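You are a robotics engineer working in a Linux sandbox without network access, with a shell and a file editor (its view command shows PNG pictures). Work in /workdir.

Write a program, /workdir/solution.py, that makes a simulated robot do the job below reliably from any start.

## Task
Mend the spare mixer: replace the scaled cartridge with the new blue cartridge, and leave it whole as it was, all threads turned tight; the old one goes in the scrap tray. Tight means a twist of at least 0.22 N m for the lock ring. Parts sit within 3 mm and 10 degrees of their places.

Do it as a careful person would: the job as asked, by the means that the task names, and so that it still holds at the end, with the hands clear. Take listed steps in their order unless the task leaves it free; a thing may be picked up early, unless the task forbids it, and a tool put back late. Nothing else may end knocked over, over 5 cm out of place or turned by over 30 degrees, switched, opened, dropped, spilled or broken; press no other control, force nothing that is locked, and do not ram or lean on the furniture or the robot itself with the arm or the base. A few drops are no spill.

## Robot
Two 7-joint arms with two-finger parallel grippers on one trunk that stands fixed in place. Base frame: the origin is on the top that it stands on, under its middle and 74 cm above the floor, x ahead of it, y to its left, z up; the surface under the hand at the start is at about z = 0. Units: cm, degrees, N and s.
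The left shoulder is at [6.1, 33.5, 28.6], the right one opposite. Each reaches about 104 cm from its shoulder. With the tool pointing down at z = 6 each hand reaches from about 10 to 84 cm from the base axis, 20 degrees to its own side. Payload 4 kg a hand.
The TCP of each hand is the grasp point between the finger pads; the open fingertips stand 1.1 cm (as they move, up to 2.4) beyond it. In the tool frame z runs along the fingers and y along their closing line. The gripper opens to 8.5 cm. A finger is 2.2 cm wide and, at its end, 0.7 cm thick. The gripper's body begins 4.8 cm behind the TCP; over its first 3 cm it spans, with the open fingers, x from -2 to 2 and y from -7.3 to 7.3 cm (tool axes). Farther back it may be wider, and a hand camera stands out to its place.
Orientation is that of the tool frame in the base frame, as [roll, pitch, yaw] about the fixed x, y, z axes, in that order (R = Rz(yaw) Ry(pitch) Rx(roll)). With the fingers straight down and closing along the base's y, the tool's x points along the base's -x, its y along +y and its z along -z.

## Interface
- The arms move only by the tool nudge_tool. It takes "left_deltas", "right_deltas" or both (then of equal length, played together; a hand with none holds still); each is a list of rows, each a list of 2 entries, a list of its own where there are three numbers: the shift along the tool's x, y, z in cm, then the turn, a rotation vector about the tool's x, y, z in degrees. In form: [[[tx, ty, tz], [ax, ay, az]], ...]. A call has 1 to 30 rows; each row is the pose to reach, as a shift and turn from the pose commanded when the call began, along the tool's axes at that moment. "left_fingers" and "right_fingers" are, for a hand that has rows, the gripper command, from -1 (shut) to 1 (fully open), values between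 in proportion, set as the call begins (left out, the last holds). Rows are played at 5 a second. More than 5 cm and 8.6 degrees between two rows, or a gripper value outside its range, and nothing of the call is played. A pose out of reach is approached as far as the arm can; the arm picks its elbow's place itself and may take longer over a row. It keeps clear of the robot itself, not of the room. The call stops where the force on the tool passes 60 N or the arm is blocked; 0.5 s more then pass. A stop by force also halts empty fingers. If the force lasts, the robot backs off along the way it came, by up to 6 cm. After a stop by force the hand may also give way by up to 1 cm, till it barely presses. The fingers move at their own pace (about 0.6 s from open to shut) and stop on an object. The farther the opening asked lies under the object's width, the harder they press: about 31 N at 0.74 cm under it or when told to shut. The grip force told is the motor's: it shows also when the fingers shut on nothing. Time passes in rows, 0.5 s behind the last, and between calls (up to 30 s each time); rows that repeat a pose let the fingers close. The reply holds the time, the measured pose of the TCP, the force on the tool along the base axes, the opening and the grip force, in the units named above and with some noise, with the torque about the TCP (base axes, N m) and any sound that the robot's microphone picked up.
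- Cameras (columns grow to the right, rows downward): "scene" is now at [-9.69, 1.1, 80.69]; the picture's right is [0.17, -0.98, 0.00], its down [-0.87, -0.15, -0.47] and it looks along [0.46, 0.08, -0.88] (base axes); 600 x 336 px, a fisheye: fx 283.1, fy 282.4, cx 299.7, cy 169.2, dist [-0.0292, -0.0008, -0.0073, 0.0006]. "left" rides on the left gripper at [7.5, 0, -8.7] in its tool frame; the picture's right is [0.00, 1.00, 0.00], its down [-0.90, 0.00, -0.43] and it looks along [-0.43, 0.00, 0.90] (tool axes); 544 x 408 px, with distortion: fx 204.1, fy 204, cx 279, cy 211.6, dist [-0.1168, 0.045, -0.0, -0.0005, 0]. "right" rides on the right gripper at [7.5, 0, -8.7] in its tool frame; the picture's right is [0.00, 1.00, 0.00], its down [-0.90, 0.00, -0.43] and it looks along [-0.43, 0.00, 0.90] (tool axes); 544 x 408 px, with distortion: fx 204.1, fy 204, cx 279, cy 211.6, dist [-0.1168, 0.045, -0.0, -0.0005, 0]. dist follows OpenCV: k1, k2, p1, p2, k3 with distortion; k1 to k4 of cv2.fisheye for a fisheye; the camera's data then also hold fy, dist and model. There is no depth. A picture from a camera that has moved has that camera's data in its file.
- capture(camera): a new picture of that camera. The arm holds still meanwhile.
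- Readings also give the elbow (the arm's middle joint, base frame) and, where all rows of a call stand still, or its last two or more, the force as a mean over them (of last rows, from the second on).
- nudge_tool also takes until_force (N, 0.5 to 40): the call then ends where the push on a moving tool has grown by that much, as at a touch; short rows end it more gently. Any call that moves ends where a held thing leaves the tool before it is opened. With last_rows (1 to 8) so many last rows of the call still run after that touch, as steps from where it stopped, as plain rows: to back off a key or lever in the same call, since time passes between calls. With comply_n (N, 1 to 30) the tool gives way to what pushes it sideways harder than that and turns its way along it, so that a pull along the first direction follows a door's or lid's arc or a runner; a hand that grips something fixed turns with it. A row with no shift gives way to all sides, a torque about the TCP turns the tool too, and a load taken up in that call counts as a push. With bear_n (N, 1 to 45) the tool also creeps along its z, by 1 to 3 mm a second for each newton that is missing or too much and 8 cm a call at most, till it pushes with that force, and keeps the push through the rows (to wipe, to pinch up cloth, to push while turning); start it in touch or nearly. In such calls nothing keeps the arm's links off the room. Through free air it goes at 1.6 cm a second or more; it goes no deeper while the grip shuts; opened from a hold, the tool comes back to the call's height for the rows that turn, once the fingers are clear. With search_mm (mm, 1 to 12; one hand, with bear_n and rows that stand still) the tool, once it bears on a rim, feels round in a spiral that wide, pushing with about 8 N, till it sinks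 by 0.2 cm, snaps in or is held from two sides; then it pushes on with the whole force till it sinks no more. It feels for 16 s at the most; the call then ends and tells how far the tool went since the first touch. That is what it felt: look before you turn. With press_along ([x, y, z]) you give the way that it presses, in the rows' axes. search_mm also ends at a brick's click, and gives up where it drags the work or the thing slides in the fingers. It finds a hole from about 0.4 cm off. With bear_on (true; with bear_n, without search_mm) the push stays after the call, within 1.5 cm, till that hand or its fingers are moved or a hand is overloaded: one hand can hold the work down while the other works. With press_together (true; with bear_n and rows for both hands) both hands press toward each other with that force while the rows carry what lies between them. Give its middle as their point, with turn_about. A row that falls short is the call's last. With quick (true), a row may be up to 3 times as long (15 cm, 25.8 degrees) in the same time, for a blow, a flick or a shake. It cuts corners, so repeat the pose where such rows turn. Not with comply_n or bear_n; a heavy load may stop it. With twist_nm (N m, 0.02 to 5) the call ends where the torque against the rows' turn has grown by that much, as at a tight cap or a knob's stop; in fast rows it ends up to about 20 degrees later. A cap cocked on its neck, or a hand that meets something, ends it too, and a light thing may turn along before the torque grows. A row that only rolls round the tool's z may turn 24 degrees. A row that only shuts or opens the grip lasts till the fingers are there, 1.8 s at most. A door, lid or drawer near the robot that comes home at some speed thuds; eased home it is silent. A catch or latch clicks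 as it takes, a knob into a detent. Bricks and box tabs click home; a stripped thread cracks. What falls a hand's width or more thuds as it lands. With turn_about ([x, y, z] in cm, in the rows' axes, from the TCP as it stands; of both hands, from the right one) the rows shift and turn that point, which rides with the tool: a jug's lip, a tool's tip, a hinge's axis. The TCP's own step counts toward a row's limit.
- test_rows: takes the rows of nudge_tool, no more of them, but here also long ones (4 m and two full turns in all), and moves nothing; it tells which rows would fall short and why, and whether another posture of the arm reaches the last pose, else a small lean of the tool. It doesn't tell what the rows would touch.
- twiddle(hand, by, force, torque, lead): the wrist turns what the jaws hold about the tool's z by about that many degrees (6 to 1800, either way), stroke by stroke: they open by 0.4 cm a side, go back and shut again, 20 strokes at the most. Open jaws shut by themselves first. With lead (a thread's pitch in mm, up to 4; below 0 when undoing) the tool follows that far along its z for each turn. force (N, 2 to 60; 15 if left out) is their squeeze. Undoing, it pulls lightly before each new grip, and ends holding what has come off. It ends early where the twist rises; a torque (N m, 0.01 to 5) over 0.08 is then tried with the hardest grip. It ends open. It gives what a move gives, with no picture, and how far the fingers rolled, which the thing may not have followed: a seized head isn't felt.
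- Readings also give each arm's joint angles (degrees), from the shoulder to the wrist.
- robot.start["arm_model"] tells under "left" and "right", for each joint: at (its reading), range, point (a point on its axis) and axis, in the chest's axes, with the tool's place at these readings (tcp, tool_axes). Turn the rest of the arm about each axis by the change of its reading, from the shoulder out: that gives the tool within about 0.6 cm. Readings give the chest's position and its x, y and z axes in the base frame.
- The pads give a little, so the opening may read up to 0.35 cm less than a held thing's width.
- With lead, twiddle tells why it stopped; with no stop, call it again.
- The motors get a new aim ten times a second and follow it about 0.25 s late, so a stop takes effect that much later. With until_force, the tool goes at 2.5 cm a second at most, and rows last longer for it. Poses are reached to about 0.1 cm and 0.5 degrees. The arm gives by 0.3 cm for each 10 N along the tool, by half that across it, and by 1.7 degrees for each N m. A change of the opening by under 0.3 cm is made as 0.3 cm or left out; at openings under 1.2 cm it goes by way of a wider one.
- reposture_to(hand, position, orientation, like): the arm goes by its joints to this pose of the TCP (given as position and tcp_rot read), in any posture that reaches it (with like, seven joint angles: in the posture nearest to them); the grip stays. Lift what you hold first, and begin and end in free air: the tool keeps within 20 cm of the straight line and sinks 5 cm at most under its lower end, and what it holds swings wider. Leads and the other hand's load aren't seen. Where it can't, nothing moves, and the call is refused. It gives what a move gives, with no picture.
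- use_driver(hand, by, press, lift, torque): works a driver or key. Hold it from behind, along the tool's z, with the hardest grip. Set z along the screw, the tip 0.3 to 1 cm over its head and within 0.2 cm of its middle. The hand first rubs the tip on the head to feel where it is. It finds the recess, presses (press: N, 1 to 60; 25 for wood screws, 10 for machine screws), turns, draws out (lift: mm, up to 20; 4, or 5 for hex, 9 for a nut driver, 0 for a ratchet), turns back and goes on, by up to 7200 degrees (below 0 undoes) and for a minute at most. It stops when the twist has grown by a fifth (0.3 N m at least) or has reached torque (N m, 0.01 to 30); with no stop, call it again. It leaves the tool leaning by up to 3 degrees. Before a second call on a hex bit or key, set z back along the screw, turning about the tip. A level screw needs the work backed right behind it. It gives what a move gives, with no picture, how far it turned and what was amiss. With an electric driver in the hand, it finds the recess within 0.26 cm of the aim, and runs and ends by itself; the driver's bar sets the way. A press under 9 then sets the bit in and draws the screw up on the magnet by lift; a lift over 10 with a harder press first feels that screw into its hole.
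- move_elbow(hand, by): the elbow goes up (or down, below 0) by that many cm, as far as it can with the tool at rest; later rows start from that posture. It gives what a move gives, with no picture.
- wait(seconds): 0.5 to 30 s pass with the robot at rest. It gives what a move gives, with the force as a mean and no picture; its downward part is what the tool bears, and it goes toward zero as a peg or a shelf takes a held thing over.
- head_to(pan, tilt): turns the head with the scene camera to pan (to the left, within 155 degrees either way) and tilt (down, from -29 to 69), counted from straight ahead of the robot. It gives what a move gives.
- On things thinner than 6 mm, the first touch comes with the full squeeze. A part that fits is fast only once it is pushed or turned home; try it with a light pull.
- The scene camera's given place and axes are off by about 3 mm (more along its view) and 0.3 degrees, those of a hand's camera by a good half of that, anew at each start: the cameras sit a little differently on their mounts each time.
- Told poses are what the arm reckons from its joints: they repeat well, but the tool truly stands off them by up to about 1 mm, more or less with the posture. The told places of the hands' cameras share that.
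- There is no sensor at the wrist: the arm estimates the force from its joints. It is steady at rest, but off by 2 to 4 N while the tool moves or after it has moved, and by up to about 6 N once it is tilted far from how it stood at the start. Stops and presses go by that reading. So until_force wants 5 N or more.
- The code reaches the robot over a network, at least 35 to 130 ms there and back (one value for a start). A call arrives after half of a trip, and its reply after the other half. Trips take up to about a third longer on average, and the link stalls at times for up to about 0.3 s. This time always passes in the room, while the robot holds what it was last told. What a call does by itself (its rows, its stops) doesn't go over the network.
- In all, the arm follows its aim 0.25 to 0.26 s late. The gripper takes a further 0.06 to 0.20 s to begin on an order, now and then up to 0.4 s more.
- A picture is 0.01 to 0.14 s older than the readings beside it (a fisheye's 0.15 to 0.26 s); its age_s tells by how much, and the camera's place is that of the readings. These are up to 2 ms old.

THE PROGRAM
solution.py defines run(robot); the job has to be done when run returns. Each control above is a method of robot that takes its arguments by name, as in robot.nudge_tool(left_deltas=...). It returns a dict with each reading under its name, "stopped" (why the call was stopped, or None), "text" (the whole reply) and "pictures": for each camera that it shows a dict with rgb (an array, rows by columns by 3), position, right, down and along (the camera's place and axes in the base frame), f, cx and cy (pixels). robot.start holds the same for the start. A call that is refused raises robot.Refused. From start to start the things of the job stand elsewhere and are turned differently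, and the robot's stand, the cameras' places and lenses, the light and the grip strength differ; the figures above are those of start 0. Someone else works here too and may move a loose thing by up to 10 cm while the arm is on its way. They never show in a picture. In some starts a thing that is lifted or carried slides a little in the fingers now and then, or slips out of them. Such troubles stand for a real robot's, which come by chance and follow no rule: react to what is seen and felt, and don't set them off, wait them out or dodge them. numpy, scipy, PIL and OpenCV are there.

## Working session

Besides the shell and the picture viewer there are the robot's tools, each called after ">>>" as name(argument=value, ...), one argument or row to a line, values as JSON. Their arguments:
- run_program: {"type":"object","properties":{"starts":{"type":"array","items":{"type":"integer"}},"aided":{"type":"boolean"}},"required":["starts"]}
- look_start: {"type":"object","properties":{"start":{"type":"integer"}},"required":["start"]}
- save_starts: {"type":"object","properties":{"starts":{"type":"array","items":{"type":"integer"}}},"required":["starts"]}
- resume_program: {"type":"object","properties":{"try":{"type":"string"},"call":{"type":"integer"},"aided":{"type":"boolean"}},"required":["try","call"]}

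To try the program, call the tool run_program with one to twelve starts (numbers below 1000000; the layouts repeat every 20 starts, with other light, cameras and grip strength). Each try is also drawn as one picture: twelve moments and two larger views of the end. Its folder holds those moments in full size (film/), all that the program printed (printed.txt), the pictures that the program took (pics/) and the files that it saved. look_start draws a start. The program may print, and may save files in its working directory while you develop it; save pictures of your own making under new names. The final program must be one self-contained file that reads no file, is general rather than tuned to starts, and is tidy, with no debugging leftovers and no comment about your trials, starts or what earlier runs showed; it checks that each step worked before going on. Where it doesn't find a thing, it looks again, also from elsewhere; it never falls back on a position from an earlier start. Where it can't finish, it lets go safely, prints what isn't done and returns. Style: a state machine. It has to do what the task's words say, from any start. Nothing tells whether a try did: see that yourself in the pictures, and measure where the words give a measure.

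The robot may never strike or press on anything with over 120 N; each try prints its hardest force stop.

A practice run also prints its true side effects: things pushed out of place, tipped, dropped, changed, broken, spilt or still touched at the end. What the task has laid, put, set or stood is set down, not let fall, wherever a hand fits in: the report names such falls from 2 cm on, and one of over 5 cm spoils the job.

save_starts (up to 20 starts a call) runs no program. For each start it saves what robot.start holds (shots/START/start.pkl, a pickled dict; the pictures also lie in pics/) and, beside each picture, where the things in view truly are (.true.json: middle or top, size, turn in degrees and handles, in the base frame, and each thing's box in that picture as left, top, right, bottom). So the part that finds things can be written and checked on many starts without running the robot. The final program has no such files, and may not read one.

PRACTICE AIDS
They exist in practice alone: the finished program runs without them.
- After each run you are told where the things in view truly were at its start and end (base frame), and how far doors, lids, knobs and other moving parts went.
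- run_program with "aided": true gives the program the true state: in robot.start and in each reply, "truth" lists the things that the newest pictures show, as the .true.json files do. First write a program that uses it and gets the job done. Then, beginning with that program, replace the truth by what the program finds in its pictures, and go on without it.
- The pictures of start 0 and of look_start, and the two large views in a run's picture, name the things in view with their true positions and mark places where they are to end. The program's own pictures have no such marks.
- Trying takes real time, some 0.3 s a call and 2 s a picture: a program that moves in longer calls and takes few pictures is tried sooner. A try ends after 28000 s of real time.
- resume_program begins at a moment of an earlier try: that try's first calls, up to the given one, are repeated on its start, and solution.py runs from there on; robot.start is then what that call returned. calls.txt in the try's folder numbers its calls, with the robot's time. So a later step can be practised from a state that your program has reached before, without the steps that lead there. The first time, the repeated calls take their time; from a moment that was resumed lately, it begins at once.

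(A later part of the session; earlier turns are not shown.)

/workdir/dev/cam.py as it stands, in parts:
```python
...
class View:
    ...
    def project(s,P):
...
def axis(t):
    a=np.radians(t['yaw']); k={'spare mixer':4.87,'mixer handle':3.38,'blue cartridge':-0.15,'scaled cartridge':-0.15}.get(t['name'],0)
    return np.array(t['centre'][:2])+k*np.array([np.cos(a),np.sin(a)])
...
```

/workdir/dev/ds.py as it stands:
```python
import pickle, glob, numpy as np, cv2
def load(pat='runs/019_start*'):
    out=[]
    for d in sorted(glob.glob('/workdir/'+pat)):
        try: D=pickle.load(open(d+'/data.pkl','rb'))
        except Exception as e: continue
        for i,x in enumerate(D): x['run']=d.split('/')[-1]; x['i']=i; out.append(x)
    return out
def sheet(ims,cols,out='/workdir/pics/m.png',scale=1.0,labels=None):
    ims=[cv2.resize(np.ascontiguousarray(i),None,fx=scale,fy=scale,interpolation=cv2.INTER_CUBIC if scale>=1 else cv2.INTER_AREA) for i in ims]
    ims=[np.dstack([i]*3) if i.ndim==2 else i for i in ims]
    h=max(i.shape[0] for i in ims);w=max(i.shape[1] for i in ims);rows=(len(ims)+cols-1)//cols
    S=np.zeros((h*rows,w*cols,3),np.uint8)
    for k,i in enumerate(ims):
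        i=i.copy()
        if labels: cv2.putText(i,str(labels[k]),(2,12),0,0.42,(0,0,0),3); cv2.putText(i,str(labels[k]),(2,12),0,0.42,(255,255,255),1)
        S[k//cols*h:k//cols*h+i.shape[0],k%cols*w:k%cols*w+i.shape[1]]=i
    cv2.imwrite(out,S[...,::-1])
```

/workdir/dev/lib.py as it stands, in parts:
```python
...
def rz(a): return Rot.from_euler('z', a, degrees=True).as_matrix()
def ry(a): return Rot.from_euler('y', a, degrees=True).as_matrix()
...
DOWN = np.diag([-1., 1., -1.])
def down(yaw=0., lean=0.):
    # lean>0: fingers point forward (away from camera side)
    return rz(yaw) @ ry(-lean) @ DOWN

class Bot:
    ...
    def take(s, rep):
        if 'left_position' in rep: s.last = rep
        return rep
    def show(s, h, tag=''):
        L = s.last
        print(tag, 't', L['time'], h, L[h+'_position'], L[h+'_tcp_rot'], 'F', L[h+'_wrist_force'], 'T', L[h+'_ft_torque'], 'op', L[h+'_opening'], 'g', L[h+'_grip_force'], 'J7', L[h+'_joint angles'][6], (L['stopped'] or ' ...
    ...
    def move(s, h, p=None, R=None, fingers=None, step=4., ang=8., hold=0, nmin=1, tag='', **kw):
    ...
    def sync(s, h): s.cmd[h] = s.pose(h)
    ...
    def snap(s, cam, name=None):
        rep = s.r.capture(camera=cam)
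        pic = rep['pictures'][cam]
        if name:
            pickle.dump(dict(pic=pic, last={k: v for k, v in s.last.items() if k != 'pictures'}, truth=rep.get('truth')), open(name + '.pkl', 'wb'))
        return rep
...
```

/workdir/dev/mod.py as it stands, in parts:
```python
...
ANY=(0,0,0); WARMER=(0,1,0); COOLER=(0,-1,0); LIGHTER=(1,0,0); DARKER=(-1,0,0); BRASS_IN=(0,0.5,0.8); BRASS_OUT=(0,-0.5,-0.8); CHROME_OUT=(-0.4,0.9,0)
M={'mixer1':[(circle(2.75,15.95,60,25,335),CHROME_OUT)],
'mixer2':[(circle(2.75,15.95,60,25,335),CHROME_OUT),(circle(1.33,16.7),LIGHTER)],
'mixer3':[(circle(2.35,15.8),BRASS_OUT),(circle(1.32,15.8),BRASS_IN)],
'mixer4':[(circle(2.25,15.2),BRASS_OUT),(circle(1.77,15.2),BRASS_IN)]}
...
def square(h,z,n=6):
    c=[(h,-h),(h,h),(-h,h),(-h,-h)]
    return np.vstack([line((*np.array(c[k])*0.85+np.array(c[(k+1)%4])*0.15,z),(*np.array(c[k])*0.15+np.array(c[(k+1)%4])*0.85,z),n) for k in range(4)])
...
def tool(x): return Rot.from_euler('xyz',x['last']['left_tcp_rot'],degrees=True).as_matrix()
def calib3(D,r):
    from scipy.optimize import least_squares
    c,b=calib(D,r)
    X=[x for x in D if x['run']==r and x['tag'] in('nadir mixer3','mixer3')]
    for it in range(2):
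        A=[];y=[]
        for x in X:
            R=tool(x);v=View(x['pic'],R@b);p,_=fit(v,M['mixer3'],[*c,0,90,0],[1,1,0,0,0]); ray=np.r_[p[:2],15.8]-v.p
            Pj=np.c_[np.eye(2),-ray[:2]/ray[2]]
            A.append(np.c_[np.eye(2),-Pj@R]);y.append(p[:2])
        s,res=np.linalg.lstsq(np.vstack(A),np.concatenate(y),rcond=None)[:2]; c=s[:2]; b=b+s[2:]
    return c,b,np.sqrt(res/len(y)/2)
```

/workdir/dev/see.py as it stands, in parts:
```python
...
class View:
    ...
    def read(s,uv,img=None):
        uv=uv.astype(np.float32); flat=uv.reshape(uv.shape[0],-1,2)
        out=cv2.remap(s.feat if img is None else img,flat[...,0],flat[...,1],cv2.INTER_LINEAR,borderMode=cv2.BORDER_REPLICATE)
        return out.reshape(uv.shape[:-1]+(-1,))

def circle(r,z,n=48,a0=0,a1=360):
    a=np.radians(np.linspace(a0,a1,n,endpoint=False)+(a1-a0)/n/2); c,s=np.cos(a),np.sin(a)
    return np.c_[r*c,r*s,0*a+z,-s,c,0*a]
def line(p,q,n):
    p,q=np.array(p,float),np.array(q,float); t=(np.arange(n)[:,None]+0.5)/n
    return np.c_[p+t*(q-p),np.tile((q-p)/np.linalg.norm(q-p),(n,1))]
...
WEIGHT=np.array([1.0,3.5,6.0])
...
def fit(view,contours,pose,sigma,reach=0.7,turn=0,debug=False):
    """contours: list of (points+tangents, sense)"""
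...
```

View /workdir/pics/m.png

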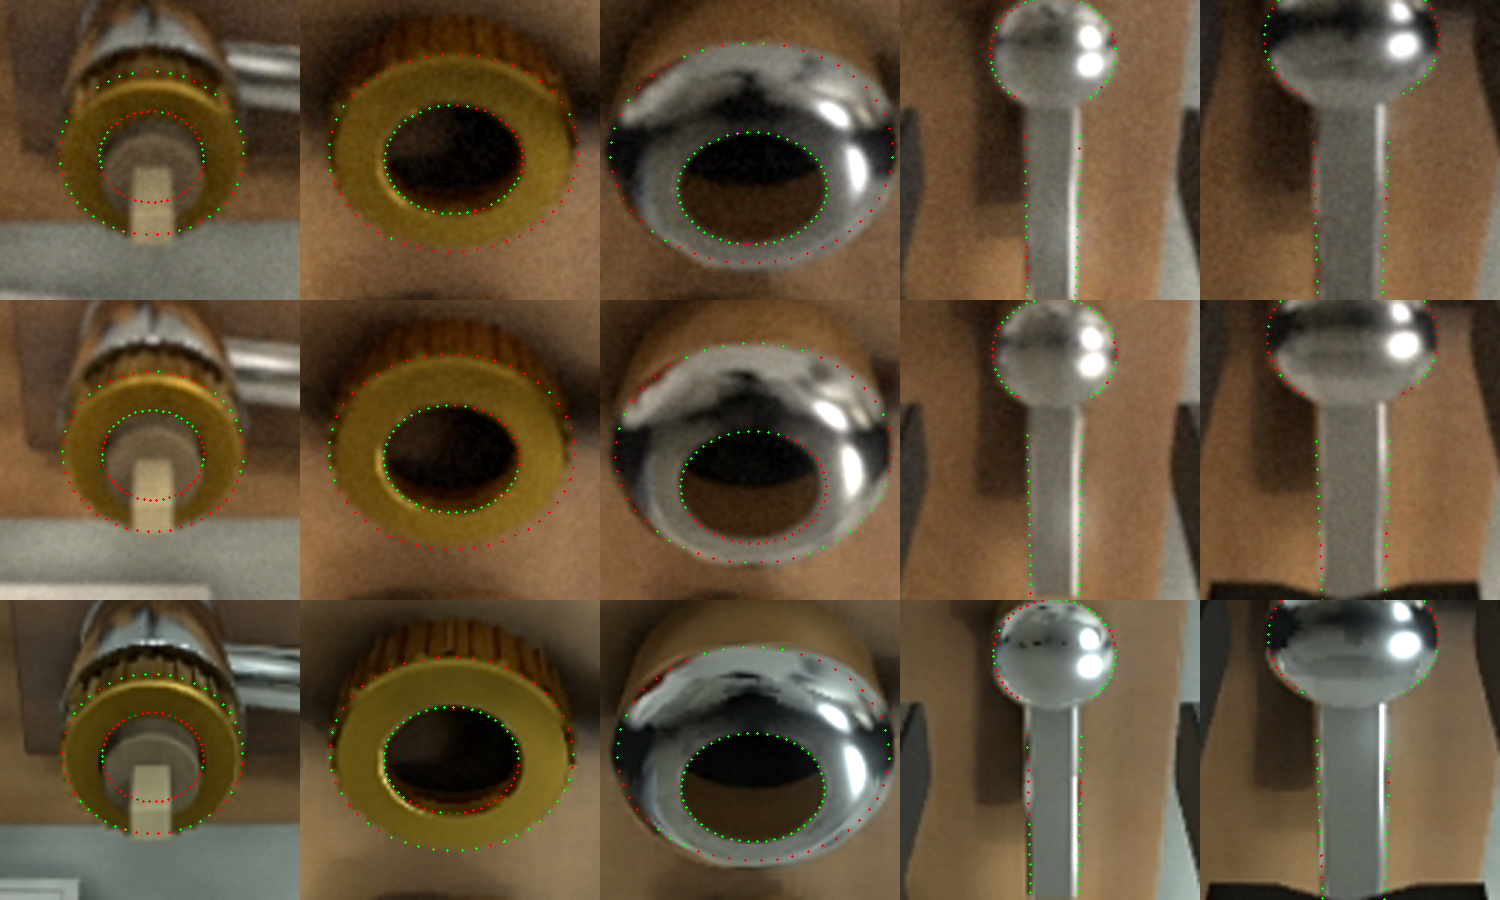

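```bash
cd /workdir/dev && python3 - <<'E'
s=open('mod.py').read()
s=s.replace("x['tag'] in('nadir mixer3','mixer3')","x['tag'] in('nadir mixer2','mixer2')").replace("p,_=fit(v,M['mixer3'],[*c,0,90,0],[1,1,0,0,0]); ray=np.r_[p[:2],15.8]","p,_=fit(v,M['mixer2'][1:],[*c,0,90,0],[1,1,0,0,0],reach=0.4); ray=np.r_[p[:2],16.7]")
open('mod.py','w').write(s)
E
cat > t4.py <<'E'
from ds import *
from mod import *
from cam import axis
D=load()
np.set_printoptions(precision=2,suppress=True,linewidth=220)
runs=sorted(set(x['run'] for x in D)); CAL={r:calib3(D,r) for r in runs}
for r in runs: print(r,CAL[r][0]-np.round(axis([x for x in D if x['run']==r][1]['known']['spare mixer']),1),CAL[r][1],CAL[r][2])
ims=[]
for r in ('019_start9','019_start13'):
  for x in [x for x in D if x['run']==r and x['tag'] in('mixer1','nadir mixer1')]:
    c,b,_=CAL[r];v=View(x['pic'],tool(x)@b)
    X,Y=np.meshgrid(np.arange(-2.5,10.5,0.02),np.arange(-1.9,1.9,0.02))
    im=v.read(v.project(np.dstack([c[0]-Y,c[1]+X,X*0+19.7])),v.rgb).copy()
    for k in (0,2,8,8.5,9): im[:,int((k+2.5)/0.02)]=(0,255,0)
    ims.append(im)
sheet(ims[0::5]+ims[1::5]+ims[2::5]+ims[3::5]+ims[4::5],2)
B=[(line((-6,-5.5,4),(12.6,-5.5,4),30),(0.6,0.8,0)),(line((12.6,5.5,4),(-6,5.5,4),30),(0.6,0.8,0)),(np.vstack([line((12.6,-5.5,4),(12.6,-3,4),5),line((12.6,3,4),(12.6,5.5,4),5)]),(0.6,0.8,0)),(line((-6,5.5,4),(-6,-5.5,4),16),(0.6,0.8,0))]
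for m in ('nadir mixer1','nadir mixer3','nadir mixer5','mixer0'):
  E=[];Q=[];S=[]
  for x in D:
    if x['tag']!=m: continue
    c,b,_=CAL[x['run']]; R=tool(x); v=View(x['pic'],R@b)
    p,s,dbg=fit(v,B,[*c+[0.3,-0.2],0,94,0],[1,1,0,10,0],turn=6,debug=True); E.append(np.r_[p[:2]-c,p[3]-90]);Q.append(dbg['each']);S.append(dbg['slack'])
  E=np.array(E);print('%-14s'%m,len(E),'mean',E.mean(0),'sd',E.std(0),'max',np.abs(E).max(0),'q',np.mean(Q,0),np.min(Q,0),'slack',np.mean(S,0))
E
python3 t4.py
```

```text
019_start10 [ 0.   -0.03] [-0.25  0.04  0.07] [0.01]
019_start11 [-0.06 -0.03] [0.14 0.03 0.06] [0.01]
019_start12 [-0.04  0.02] [ 0.04 -0.01 -0.26] [0.01]
019_start13 [-0.04  0.1 ] [-0.18 -0.13  0.19] [0.02]
019_start14 [0.03 0.04] [-0.05  0.04  0.01] [0.02]
019_start15 [-0.06  0.02] [ 0.21 -0.05  0.  ] [0.01]
019_start16 [-0.04  0.02] [ 0.25  0.2  -0.46] [0.01]
019_start17 [-0.02 -0.04] [0.04 0.05 0.13] [0.01]
019_start18 [-0.13  0.03] [ 0.05  0.11 -0.13] [0.01]
019_start19 [-0.05 -0.01] [ 0.18  0.2  -0.27] [0.02]
019_start8 [-0.04 -0.11] [ 0.02  0.01 -0.16] [0.01]
019_start9 [-0.07 -0.  ] [ 0.32 -0.02 -0.28] [0.01]
nadir mixer1   24 mean [ 0.16 -0.13  0.06] sd [0.08 0.1  0.33] max [0.26 0.27 0.81] q [0.15 0.12 0.05 0.41] [0.03 0.   0.   0.  ] slack [0.08 0.09 0.03 0.02]
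nadir mixer3   24 mean [ 0.23 -0.16  0.29] sd [0.11 0.07 0.56] max [0.7  0.28 2.36] q [0.18 0.01 0.02 0.43] [0.03 0.   0.   0.12] slack [0.06 0.07 0.01 0.01]
nadir mixer5   20 mean [ 0.21 -0.19 -0.04] sd [0.08 0.06 0.27] max [0.33 0.3  0.7 ] q [0.23 0.01 0.   0.45] [0.07 0.   0.   0.19] slack [0.04 0.05 0.   0.  ]
mixer0         12 mean [ 0.18 -0.16  0.11] sd [0.09 0.13 0.37] max [0.38 0.32 0.93] q [0.17 0.29 0.17 0.14] [0.07 0.   0.   0.  ] slack [0.11 0.12 0.03 0.02]
```

View /workdir/pics/m.png

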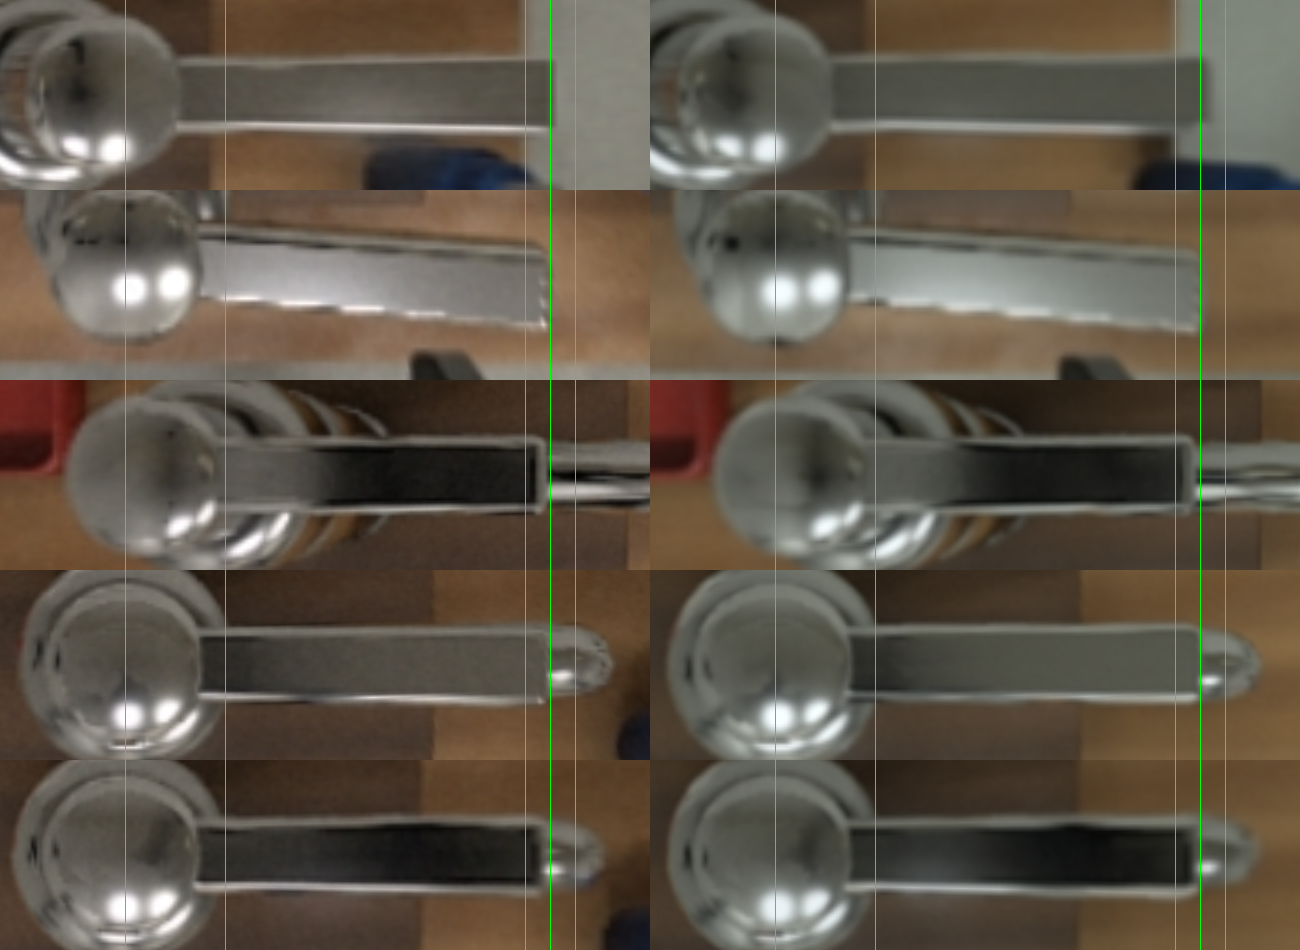

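```bash
cd /workdir/dev && cat > t5.py <<'E'
from ds import *
from mod import *
from cam import axis
D=load()
np.set_printoptions(precision=2,suppress=True,linewidth=220)
runs=sorted(set(x['run'] for x in D)); CAL={r:calib3(D,r) for r in runs}
pickle.dump(CAL,open('cal.pkl','wb'))
X=[x for x in D if x['tag'] in('nadir mixer3','mixer3','mixer0')]
V=[(View(x['pic'],tool(x)@CAL[x['run']][1]),CAL[x['run']][0],x) for x in X]
import collections
for name,p0,d,t in (('near',(-5.5,3),(-1,0),(0,1)),('far',(5.5,3),(1,0),(0,1)),('back',(0,-6),(0,-1),(1,0)),('front',(-4,12.6),(0,1),(0.2,0))):
  G=collections.defaultdict(list)
  for v,c,x in V:
    o=np.arange(-1,1,0.02);s=np.linspace(-4,4,20)
    Pn=c+np.array(p0)+o[:,None,None]*np.array(d)+s[None,:,None]*np.array(t)
    F=v.read(v.project(np.dstack([Pn,Pn[...,0]*0+4]))).mean(1)*WEIGHT
    g=gaussian_filter1d(F,4,axis=0,order=1); e=g@[0.6,0.8,0]; k=e.argmax()
    G[(x['tag'],round(v.p[0]-c[0]),round(v.p[1]-c[1]))].append((o[k],*(g[k]/0.02*0.14)))
  print(name,[(k[1:],np.median(g,0)) for k,g in G.items()])
E
python3 t5.py
```

```text
near [((0, -7), array([-0.06,  0.04,  0.03,  0.01])), ((0, -7), array([-0.09,  0.02,  0.03,  0.01])), ((7, 0), array([-0.76,  0.04, -0.  , -0.  ])), ((0, 7), array([0.1 , 0.03, 0.04, 0.01])), ((0, 0), array([-0.09,  0.02,  0.03,  0.01])), ((-7, 0), array([ 0.2 ,  0.06, -0.01,  0.01])), ((0, -8), array([-0.12,  0.03,  0.03,  0.01])), ((0, -8), array([-0.08,  0.02,  0.03,  0.  ])), ((8, 0), array([-0.8 ,  0.05,  0.  ,  0.  ])), ((0, 8), array([0.06, 0.03, 0.03, 0.01])), ((-8, 0), array([ 0.22,  0.08, -0.  ,  0.01]))]
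far [((0, -7), array([0.34, 0.01, 0.04, 0.  ])), ((0, -7), array([0.33, 0.  , 0.06, 0.01])), ((7, 0), array([ 0.54,  0.  ,  0.04, -0.01])), ((0, 7), array([ 0.16, -0.01,  0.06,  0.01])), ((0, 0), array([ 0.3 , -0.  ,  0.06,  0.01])), ((-7, 0), array([-0.66,  0.03,  0.01, -0.  ])), ((0, -8), array([0.3 , 0.01, 0.04, 0.01])), ((0, -8), array([0.27, 0.  , 0.06, 0.  ])), ((8, 0), array([ 0.42, -0.09,  0.12, -0.  ])), ((0, 8), array([ 0.2 , -0.  ,  0.06,  0.01])), ((-8, 0), array([-0.54,  0.04, -0.01, -0.  ]))]
back [((0, -7), array([ 0.38,  0.06, -0.  ,  0.  ])), ((0, -7), array([0.24, 0.03, 0.03, 0.01])), ((7, 0), array([0.1 , 0.08, 0.02, 0.01])), ((0, 7), array([0.45, 0.01, 0.  , 0.  ])), ((0, 0), array([0.19, 0.09, 0.01, 0.01])), ((-7, 0), array([0.26, 0.08, 0.02, 0.01])), ((0, -8), array([0.28, 0.05, 0.01, 0.01])), ((0, -8), array([0.31, 0.04, 0.02, 0.01])), ((8, 0), array([0.14, 0.09, 0.01, 0.01])), ((0, 8), array([ 0.03,  0.03, -0.  ,  0.  ])), ((-8, 0), array([0.24, 0.06, 0.02, 0.01]))]
front [((0, -7), array([ 0.12,  0.17, -0.04,  0.02])), ((0, -7), array([ 0.41,  0.16, -0.02,  0.01])), ((7, 0), array([0.36, 0.04, 0.01, 0.  ])), ((0, 7), array([ 0.06,  0.2 , -0.01,  0.02])), ((0, 0), array([0.23, 0.12, 0.02, 0.02])), ((-7, 0), array([0.24, 0.12, 0.01, 0.01])), ((0, -8), array([0.2 , 0.09, 0.01, 0.01])), ((0, -8), array([0.37, 0.1 , 0.02, 0.02])), ((8, 0), array([0.34, 0.04, 0.01, 0.  ])), ((0, 8), array([0.04, 0.17, 0.  , 0.02])), ((-8, 0), array([0.24, 0.1 , 0.02, 0.01]))]
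```

```bash
cd /workdir/dev && cat > t6.py <<'E'
from ds import *
from mod import *
from cam import axis
D=load(); CAL=pickle.load(open('cal.pkl','rb'))
np.set_printoptions(precision=2,suppress=True,linewidth=220)
P={'lock ring':[(circle(2.32,1.7),(0,-0.3,-0.95)),(circle(1.3,1.7),(0.7,0,0.7))],
'dome cover':[(circle(2.6,2.0),WARMER),(circle(1.28,2.9),LIGHTER)],
'mixer handle':[(circle(1.65,1.85,40,35,325),WARMER),(np.vstack([line((2.2,-0.76,1.9),(8.2,-0.76,2.85),16),line((8.2,0.76,2.85),(2.2,0.76,1.9),16)]),WARMER),(line((8.47,-0.5,2.9),(8.47,0.5,2.9),8),WARMER)],
'blue cartridge':[(circle(1.71,3.6,60,20,340),WARMER),(square(0.46,6.8),ANY)]}
for n in P:
 ref={}
 for pre in ('nadir ','near ','at ','grip '):
  E=[];Q=[];S=[]
  for x in D:
    t=x['known'].get(n)
    if x['tag']!=pre+n or t['tilt']>1 or t['centre'][2]>10: continue
    c,b,_=CAL[x['run']]; R=tool(x); v=View(x['pic'],R@b); c=axis(t); yaw=t['yaw']+180*(n=='mixer handle')
    p,s,dbg=fit(v,P[n],[*c+[0.3,-0.2],t['foot_top_z'][0],yaw,0],[1,1,0,10*(n in('mixer handle','blue cartridge')),0],debug=True)
    key=(x['run'],yaw)
    if pre=='nadir ': ref[key]=p[:2]
    else: c=ref.get(key,c)
    e=R[:2,:2].T@(p[:2]-c)
    if pre=='grip ': e[1]=(R.T@(p[:3]-x['last']['left_position']))[1]
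    E.append(np.r_[e,p[3]-yaw]);Q.append(dbg['each']);S.append(dbg['slack'])
  E=np.array(E);print('%-22s'%(pre+n),len(E),'mean',E.mean(0),'sd',E.std(0),'max',np.abs(E).max(0),'q',np.mean(Q,0),np.min(Q,0),'slack',np.mean(S,0))
x=[x for x in D if x['tag']=='nadir mixer handle' and x['run']=='019_start10'][0];t=x['known']['mixer handle'];print(t)
v=View(x['pic'],tool(x)@CAL[x['run']][1])
for tilt in (0,10,19):
  print(tilt,fit(v,P['mixer handle'],[*axis(t),1+1.7*np.sin(np.radians(tilt)),90,tilt],[1,1,0,10,0],debug=True)[::2][0],fit(v,P['mixer handle'],[*axis(t),1+1.7*np.sin(np.radians(tilt)),90,tilt],[1,1,0,10,0],debug=True)[2]['each'])
E
python3 t6.py
```

```text
nadir lock ring        10 mean [0.04 0.01 0.  ] sd [0.04 0.06 0.  ] max [0.13 0.1  0.  ] q [0.63 0.95] [0.48 0.81] slack [ 0.39 -0.1 ]
near lock ring         10 mean [0.01 0.02 0.  ] sd [0.05 0.01 0.  ] max [0.08 0.04 0.  ] q [0.58 0.81] [0.5  0.69] slack [ 0.21 -0.43]
at lock ring           10 mean [-0.07  0.05  0.  ] sd [0.03 0.01 0.  ] max [0.13 0.07 0.  ] q [0.42 0.83] [0.29 0.73] slack [-0.23  0.19]
grip lock ring         10 mean [-0.07  0.03  0.  ] sd [0.05 0.02 0.  ] max [0.13 0.06 0.  ] q [0.53 0.81] [0.4  0.73] slack [-0.27  0.18]
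nadir dome cover       10 mean [0.03 0.07 0.  ] sd [0.06 0.07 0.  ] max [0.17 0.22 0.  ] q [0.34 0.99] [0.25 0.98] slack [0.06 0.08]
near dome cover        10 mean [-0.04 -0.    0.  ] sd [0.04 0.03 0.  ] max [0.11 0.07 0.  ] q [0.33 0.98] [0.29 0.9 ] slack [ 0.2 -0.1]
at dome cover          10 mean [-0.1   0.01  0.  ] sd [0.03 0.03 0.  ] max [0.17 0.06 0.  ] q [0.15 0.99] [0.1  0.94] slack [0.01 0.34]
grip dome cover        10 mean [-0.11  0.03  0.  ] sd [0.03 0.03 0.  ] max [0.16 0.07 0.  ] q [0.17 0.99] [0.1  0.96] slack [-0.03  0.34]
nadir mixer handle     9 mean [ 0.14  0.09 -0.27] sd [0.07 0.06 0.32] max [0.26 0.2  0.98] q [0.64 0.69 0.75] [0.53 0.5  0.12] slack [-0.05 -0.05 -0.09]
near mixer handle      9 mean [-0.06 -0.06  0.27] sd [0.03 0.05 0.32] max [0.11 0.11 0.69] q [0.6  0.77 0.57] [0.42 0.66 0.  ] slack [ 0.25  0.16 -0.24]
at mixer handle        9 mean [-0.11 -0.02 -0.02] sd [0.03 0.04 0.32] max [0.15 0.09 0.5 ] q [0.53 0.78 0.04] [0.42 0.62 0.  ] slack [ 0.14  0.06 -0.01]
grip mixer handle      9 mean [-0.03  0.04 -0.04] sd [0.07 0.04 0.4 ] max [0.13 0.1  0.67] q [0.36 0.76 0.1 ] [0.28 0.53 0.  ] slack [ 0.02  0.15 -0.02]
nadir blue cartridge   12 mean [ 0.03 -0.01  0.17] sd [0.08 0.06 0.81] max [0.16 0.1  2.39] q [0.99 0.87] [0.95 0.58] slack [0.04 0.35]
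near blue cartridge    12 mean [-0.    0.01 -0.31] sd [0.05 0.05 0.58] max [0.13 0.16 1.24] q [0.76 0.87] [0.63 0.67] slack [0.06 0.05]
at blue cartridge      12 mean [-0.05  0.02  0.3 ] sd [0.03 0.04 1.61] max [0.09 0.15 3.06] q [0.58 0.74] [0.43 0.38] slack [ 0.15 -0.21]
grip blue cartridge    12 mean [-0.02  0.01 -0.72] sd [0.04 0.03 1.27] max [0.09 0.06 2.51] q [0.52 0.7 ] [0.35 0.42] slack [ 0.27 -0.13]
{'name': 'mixer handle', 'centre': [19.2, 5.2, 1.9], 'size': [10.2, 3.4, 2.9], 'yaw': -89.0, 'tilt': 19, 'foot_top_z': [-1.2, 5.0]}
0 [19.24  2.04  1.   88.87  0.  ] [np.float64(0.4), np.float64(0.5625), np.float64(0.0)]
10 [19.36  1.74  1.3  90.57 10.  ] [np.float64(0.575), np.float64(0.65625), np.float64(0.0)]
19 [19.33  1.48  1.55 90.23 19.  ] [np.float64(0.625), np.float64(0.71875), np.float64(0.5)]
```

```bash
cd /workdir/dev && cat > e12.py <<'E'
def run(robot):
    b=Bot(robot); h='left'
    c=np.array([30.1,-1.5])
    print({k:v for k,v in robot.start['arm_model']['left'].items()})
    b.move('right',[33,-42,34],down(-50))
    b.move(h,[36,1,30],down(0)); b.snap('left','over0')
    r=robot.test_rows(left_deltas=[[[0,0,10],[0,0,-90]]]); print('OK',{k:v for k,v in r.items() if k!='pictures'})
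    r=robot.test_rows(left_deltas=[[[18,30,25],[0,0,0]]]); print('BAD',{k:v for k,v in r.items() if k!='pictures'})
    r=robot.test_rows(left_deltas=[[[0,0,0],[0,0,80]]]); print('J7',{k:v for k,v in r.items() if k!='pictures'})
    try:
        robot.nudge_tool(left_deltas=[[[3*k,0,0],[0,0,-22*k]] for k in range(1,5)]); print('fast roll with shift ok')
        b.last=robot.wait(seconds=0.5); b.sync(h); b.show(h)
    except robot.Refused as e: print('refused',e)
    b.move(h,[30,2,34],down(90),fingers=1)
    # right camera looks at the left hand from the side
    R=rz(90)@ry(-50)@DOWN
    b.move('right',[31,-22,44],rz(20)@DOWN); b.move('right',[31,-22,44],down(90,60)); b.snap('right','hand_a')
    b.move(h,None,down(180)); b.snap('right','hand_b')
    b.move(h,None,down(270),fingers=0); b.snap('right','hand_c')
    b.move('right',[31,-25,44],down(20));b.move('right',[33,-42,34],down(-50))
    b.move(h,[c[0]-3.9,c[1]+10.5,24],down(90+90)); b.move(h,fingers=-1,hold=3); b.move(h,None,down(90)); b.move(h,[c[0]-4.7,c[1]+11.8,20]); 
    b.snap('left','x')
E
cat lib.py e12.py > ../solution.py
```

```text
(no output)
```

>>> run_program(
  starts=[0],
)

```text
start 0: the program ran to its end; ended at 32 s after 22 calls; force stops 0; side effects: none; picture: runs/020_start0/film.png
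truly, at the start (base frame, cm): blue cartridge middle [33.1, 24.2, 4.4], turned 158.0 degrees; dome cover middle [30.1, -1.5, 15.3], turned -90.0 degrees; mixer handle middle [30.1, 1.9, 18.5], turned -90.0 degrees; mixer scrap top [34.6, -19.5, 1.4], turned -90.0 degrees; mixer leaflet middle [54.4, -22.8, 13.3], turned -90.0 degrees; scrap tray middle [34.6, -19.5, 2.3], turned -90.0 degrees; spare mixer middle [30.1, 3.4, 8.1], turned -90.0 degrees; mixer parts board middle [28.6, 1.0, 0.5], turned -90.0 degrees
truly, at the end (base frame, cm): blue cartridge middle [33.1, 24.2, 4.4], turned 158.0 degrees; dome cover middle [30.1, -1.5, 15.3], turned -90.0 degrees; mixer handle middle [30.1, 1.9, 18.5], turned -90.0 degrees; mixer scrap top [34.6, -19.5, 1.4], turned -90.0 degrees; spare mixer middle [30.1, 3.4, 8.1], turned -90.0 degrees; mixer parts board middle [28.6, 1.0, 0.5], turned -90.0 degrees; scrap tray middle [34.6, -19.5, 2.3], turned -90.0 degrees; mixer leaflet middle [54.4, -22.8, 13.3], turned -90.0 degrees
(row 1: joint 4 at its end (1 is at the shoulder); short by 11.2 cm and 0.0 degrees; no clear posture reaches the last pose from here; it does with the tool turned by [-21.0, 21.0, 0.0] degrees about the base axes)'}
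J7 {'stopped': None, 'text': 'every row is in reach', 'every row is in reach': ''}
refused row 1 steps farther than a row can; nothing moved
move t 8.0 left [29.97, 2.0, 34.06] [-179.8, 0.1, -89.9] F [2.6, 0.5, 1.6] T [-0.03, 0.46, -0.07] op 8.52 g 0.2 J7 34.9 
move t 11.6 right [30.96, -22.05, 43.95] [180.0, 0.3, -160.1] F [1.1, 0.0, 1.1] T [0.18, -0.04, 0.02] op 8.52 g 0.0 J7 175.3 
move t 13.8 right [31.12, -21.99, 43.74] [171.8, 18.4, -140.2] F [1.6, -0.1, 0.2] T [-0.01, 0.15, 0.31] op 8.52 g 0.1 J7 175.5 stopped in row 6 (right hand): the arm was blocked (upper arm on somet
    >> the right upper arm leant on something, up to 43 N | hardest press of base, trunk or arm so far: 39 N
move t 16.8 left [29.99, 1.98, 34.03] [179.9, -0.3, 0.1] F [0.3, -0.3, 1.6] T [0.08, 0.1, -0.03] op 8.52 g 0.1 J7 -52.8 
    >> the right upper arm leant on something, up to 11 N | hardest press of base, trunk or arm so far: 39 N
move t 19.9 left [29.97, 2.01, 34.04] [179.8, -0.1, 89.9] F [1.4, 0.6, 0.9] T [-0.07, 0.31, -0.01] op 4.24 g 0.1 J7 -140.6 
    >> the right upper arm leant on something, up to 9 N | hardest press of base, trunk or arm so far: 39 N
move t 21.4 right [30.98, -25.05, 44.06] [180.0, -0.2, -160.2] F [2.0, -1.1, 1.5] T [0.3, 0.29, 0.07] op 8.52 g 0.1 J7 158.8 
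    >> the right upper arm leant on something, up to 8 N | hardest press of base, trunk or arm so far: 39 N
move t 23.9 right [32.9, -42.11, 33.96] [-180.0, 0.0, 129.9] F [2.8, -0.4, 1.6] T [0.11, 0.45, 0.02] op 8.52 g 0.0 J7 123.8 
    >> hardest press of base, trunk or arm so far: 39 N
move t 26.8 left [26.28, 9.01, 24.06] [-179.8, -0.2, 0.0] F [1.5, 0.2, 1.9] T [0.18, 0.13, 0.08] op 4.24 g 0.1 J7 -50.3 
    >> hardest press of base, trunk or arm so far: 39 N
move t 28.4 left [26.23, 9.01, 24.04] [-179.8, -0.2, -0.1] F [0.2, -0.6, 2.3] T [0.2, 0.02, 0.01] op 0.0 g 23.6 J7 -50.3 
    >> hardest press of base, trunk or arm so far: 39 N
move t 31.4 left [26.2, 9.0, 24.02] [-179.5, -0.1, -90.2] F [0.7, 1.0, 3.7] T [-0.11, 0.09, 0.05] op 0.0 g 24.2 J7 38.7 
    >> hardest press of base, trunk or arm so far: 39 N
move t 32.4 left [25.47, 10.29, 19.96] [-179.6, 0.1, -90.0] F [0.4, -0.4, 2.0] T [0.03, 0.08, 0.01] op 0.0 g 23.6 J7 39.4 
    >> hardest press of base, trunk or arm so far: 39 N
```

```bash
cd /workdir/dev && head -c 2300 ../runs/020_start0/printed.txt; python3 -c "
from ds import *
from see import *
ims=[]
for n in ('over0','hand_a','hand_b','hand_c'):
  x=pickle.load(open('../runs/020_start0/%s.pkl'%n,'rb')); ims.append(x['pic']['rgb'])
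sheet(ims,2,scale=1.2)
"
```

```text
{'at': [14.71, 4.48, -19.65, 84.82, 1.54, 91.01, 145.68], 'range': [[-175.0, 175.0], [-126.0, 126.0], [-175.0, 175.0], [2.0, 145.0], [-175.0, 175.0], [-117.0, 117.0], [-175.0, 175.0]], 'point': [[6.0, 33.0, -12.83], [6.14, 33.52, 0.0], [7.89, 33.72, 20.98], [9.12, 32.78, 41.97], [25.98, 20.51, 42.34], [34.72, 14.53, 42.51], [34.7, 14.53, 25.77]], 'axis': [[0.0, 0.0, -1.0], [0.254, 0.9672, 0.0], [0.0755, -0.0198, 0.9969], [0.5635, 0.8257, -0.0263], [0.8261, -0.5632, 0.0168], [0.5633, 0.8263, 0.0006], [-0.0002, 0.0009, -1.0]], 'slides': [False, False, False, False, False, False, False], 'tcp': [34.7, 14.54, 11.56], 'tool_axes': [[-1.0, -0.0006, 0.0002], [-0.0006, 1.0, 0.0009], [-0.0002, 0.0009, -1.0]]}
move t 2.9 right [33.07, -41.93, 33.93] [-179.8, 0.1, 130.0] F [1.6, 0.0, 0.5] T [0.08, 0.15, 0.01] op 8.52 g 0.0 J7 149.8 
move t 4.7 left [35.92, 0.89, 29.99] [179.9, 0.0, -180.0] F [-0.3, 2.0, 1.6] T [-0.32, 0.04, 0.08] op 8.52 g 0.1 J7 124.9 
OK {'stopped': None, 'text': 'every row is in reach', 'every row is in reach': ''}
BAD {'stopped': None, 'text': 'left hand would fall short: row 1 (row 1: joint 4 at its end (1 is at the shoulder); short by 11.2 cm and 0.0 degrees; no clear posture reaches the last pose from here; it does with the tool turned by [-21.0, 21.0, 0.0] degrees about the base axes)', 'left hand would fall short': 'row 1 (row 1: joint 4 at its end (1 is at the shoulder); short by 11.2 cm and 0.0 degrees; no clear posture reaches the last pose from here; it does with the tool turned by [-21.0, 21.0, 0.0] degrees about the base axes)'}
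J7 {'stopped': None, 'text': 'every row is in reach', 'every row is in reach': ''}
refused row 1 steps farther than a row can; nothing moved
move t 8.0 left [29.97, 2.0, 34.06] [-179.8, 0.1, -89.9] F [2.6, 0.5, 1.6] T [-0.03, 0.46, -0.07] op 8.52 g 0.2 J7 34.9 
move t 11.6 right [30.96, -22.05, 43.95] [180.0, 0.3, -160.1] F [1.1, 0.0, 1.1] T [0.18, -0.04, 0.02] op 8.52 g 0.0 J7 175.3 
move t 13.8 right [31.12, -21.99, 43.74] [171.8, 18.4, -140.2] F [1.6, -0.1, 0.2] T [-0.01, 0.15, 0.31] op 8.52 g 0.1 J7 175.5 stopped in row 6 (right hand): the arm was blocked (upper arm on somet
    >> the right upper arm leant on something, up to 43 N | hardest press of base, trunk or arm so far: 39 N
move t 16.8 left [29.99, 1.98
```

View /workdir/pics/m.png

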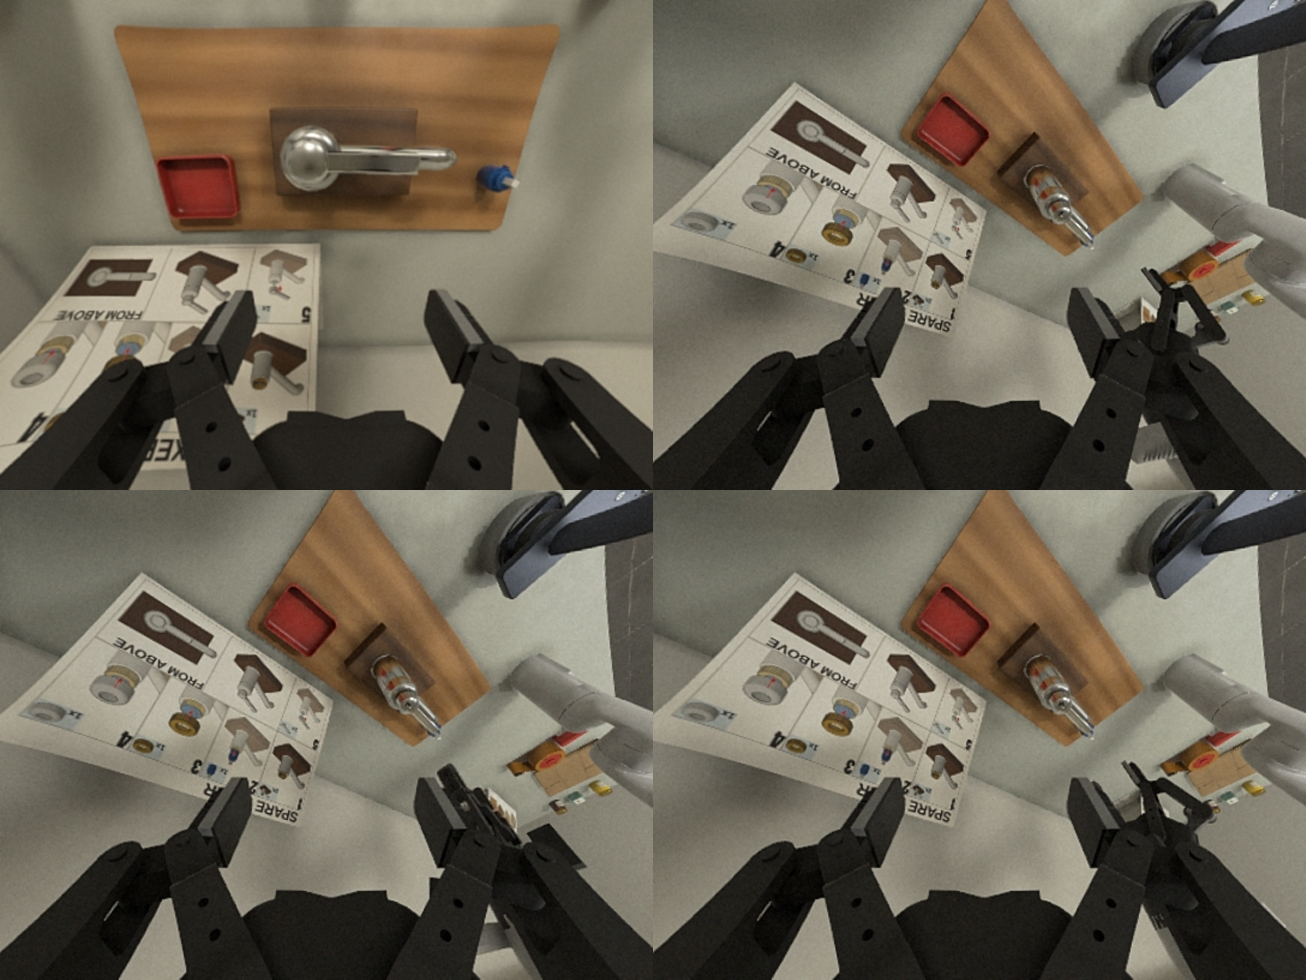

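```bash
cd /workdir/dev && cat > e13.py <<'E'
def run(robot):
    b=Bot(robot); h='left'; b.show=lambda *a:None
    c=np.array([30.1,-1.5])
    b.move('right',[33,-42,34],down(-50))
    b.take(robot.head_to(pan=0,tilt=42))
    for y in (0,90,180):
        b.move(h,[33,2,42],down(y)); b.snap('scene','hand%d'%y)
    b.move(h,[c[0]-5.0,c[1]-4.5,24],down(180),fingers=-1,hold=3)
    b.move(h,[c[0]-12,c[1]-12,24],down(135)); b.move(h,[c[0]-12,c[1]-12,6])
    r=b.move(h,[c[0]-12,c[1]-12,2],step=0.25,until_force=6); print('board',r['left_position'])
    b.move(h,[c[0]-12,c[1]-12,24]); b.move(h,[c[0]-5.2,c[1]-5.6,24],down(45));b.move(h,[c[0]-5.2,c[1]-5.6,9])
    r=b.move(h,[c[0]-5.2,c[1]-5.6,5],step=0.25,until_force=6); print('block',r['left_position'])
    b.move(h,[c[0]-5.2,c[1]-5.6,26])
    for rows in ([[[0,0,-0.3*k],[0,0,-23*k]] for k in range(1,5)],[[[0.2*k,0,0],[0,0,-23*k]] for k in range(1,5)],[[[0,0,-2*k],[0,0,23*k]] for k in range(1,5)]):
        try: r=robot.nudge_tool(left_deltas=rows); print('ok',r['time'],r['left_tcp_rot'])
        except robot.Refused as e: print('refused',e)
E
cat lib.py e13.py > ../solution.py
```

```text
(no output)
```

>>> run_program(
  starts=[0],
  aided=true,
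)

```text
start 0: the program ran to its end; ended at 30 s after 20 calls; force stops 0; side effects: none; picture: runs/021_start0/film.png
truly, at the start (base frame, cm): blue cartridge middle [33.1, 24.2, 4.4], turned 158.0 degrees; dome cover middle [30.1, -1.5, 15.3], turned -90.0 degrees; mixer handle middle [30.1, 1.9, 18.5], turned -90.0 degrees; mixer scrap top [34.6, -19.5, 1.4], turned -90.0 degrees; mixer leaflet middle [54.4, -22.8, 13.3], turned -90.0 degrees; scrap tray middle [34.6, -19.5, 2.3], turned -90.0 degrees; spare mixer middle [30.1, 3.4, 8.1], turned -90.0 degrees; mixer parts board middle [28.6, 1.0, 0.5], turned -90.0 degrees
truly, at the end (base frame, cm): blue cartridge middle [33.1, 24.2, 4.4], turned 158.0 degrees; dome cover middle [30.1, -1.5, 15.3], turned -90.0 degrees; mixer handle middle [30.1, 1.9, 18.5], turned -90.0 degrees; mixer scrap top [34.6, -19.5, 1.4], turned -90.0 degrees; spare mixer middle [30.1, 3.4, 8.1], turned -90.0 degrees; mixer parts board middle [28.6, 1.0, 0.5], turned -90.0 degrees; scrap tray middle [34.6, -19.5, 2.3], turned -90.0 degrees; mixer leaflet middle [54.4, -22.8, 13.3], turned -90.0 degrees
board [18.06, -13.49, 3.35]
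block [24.96, -7.1, 8.21]
refused row 1 steps farther than a row can; nothing moved
refused row 1 steps farther than a row can; nothing moved
refused row 1 steps farther than a row can; nothing moved
```

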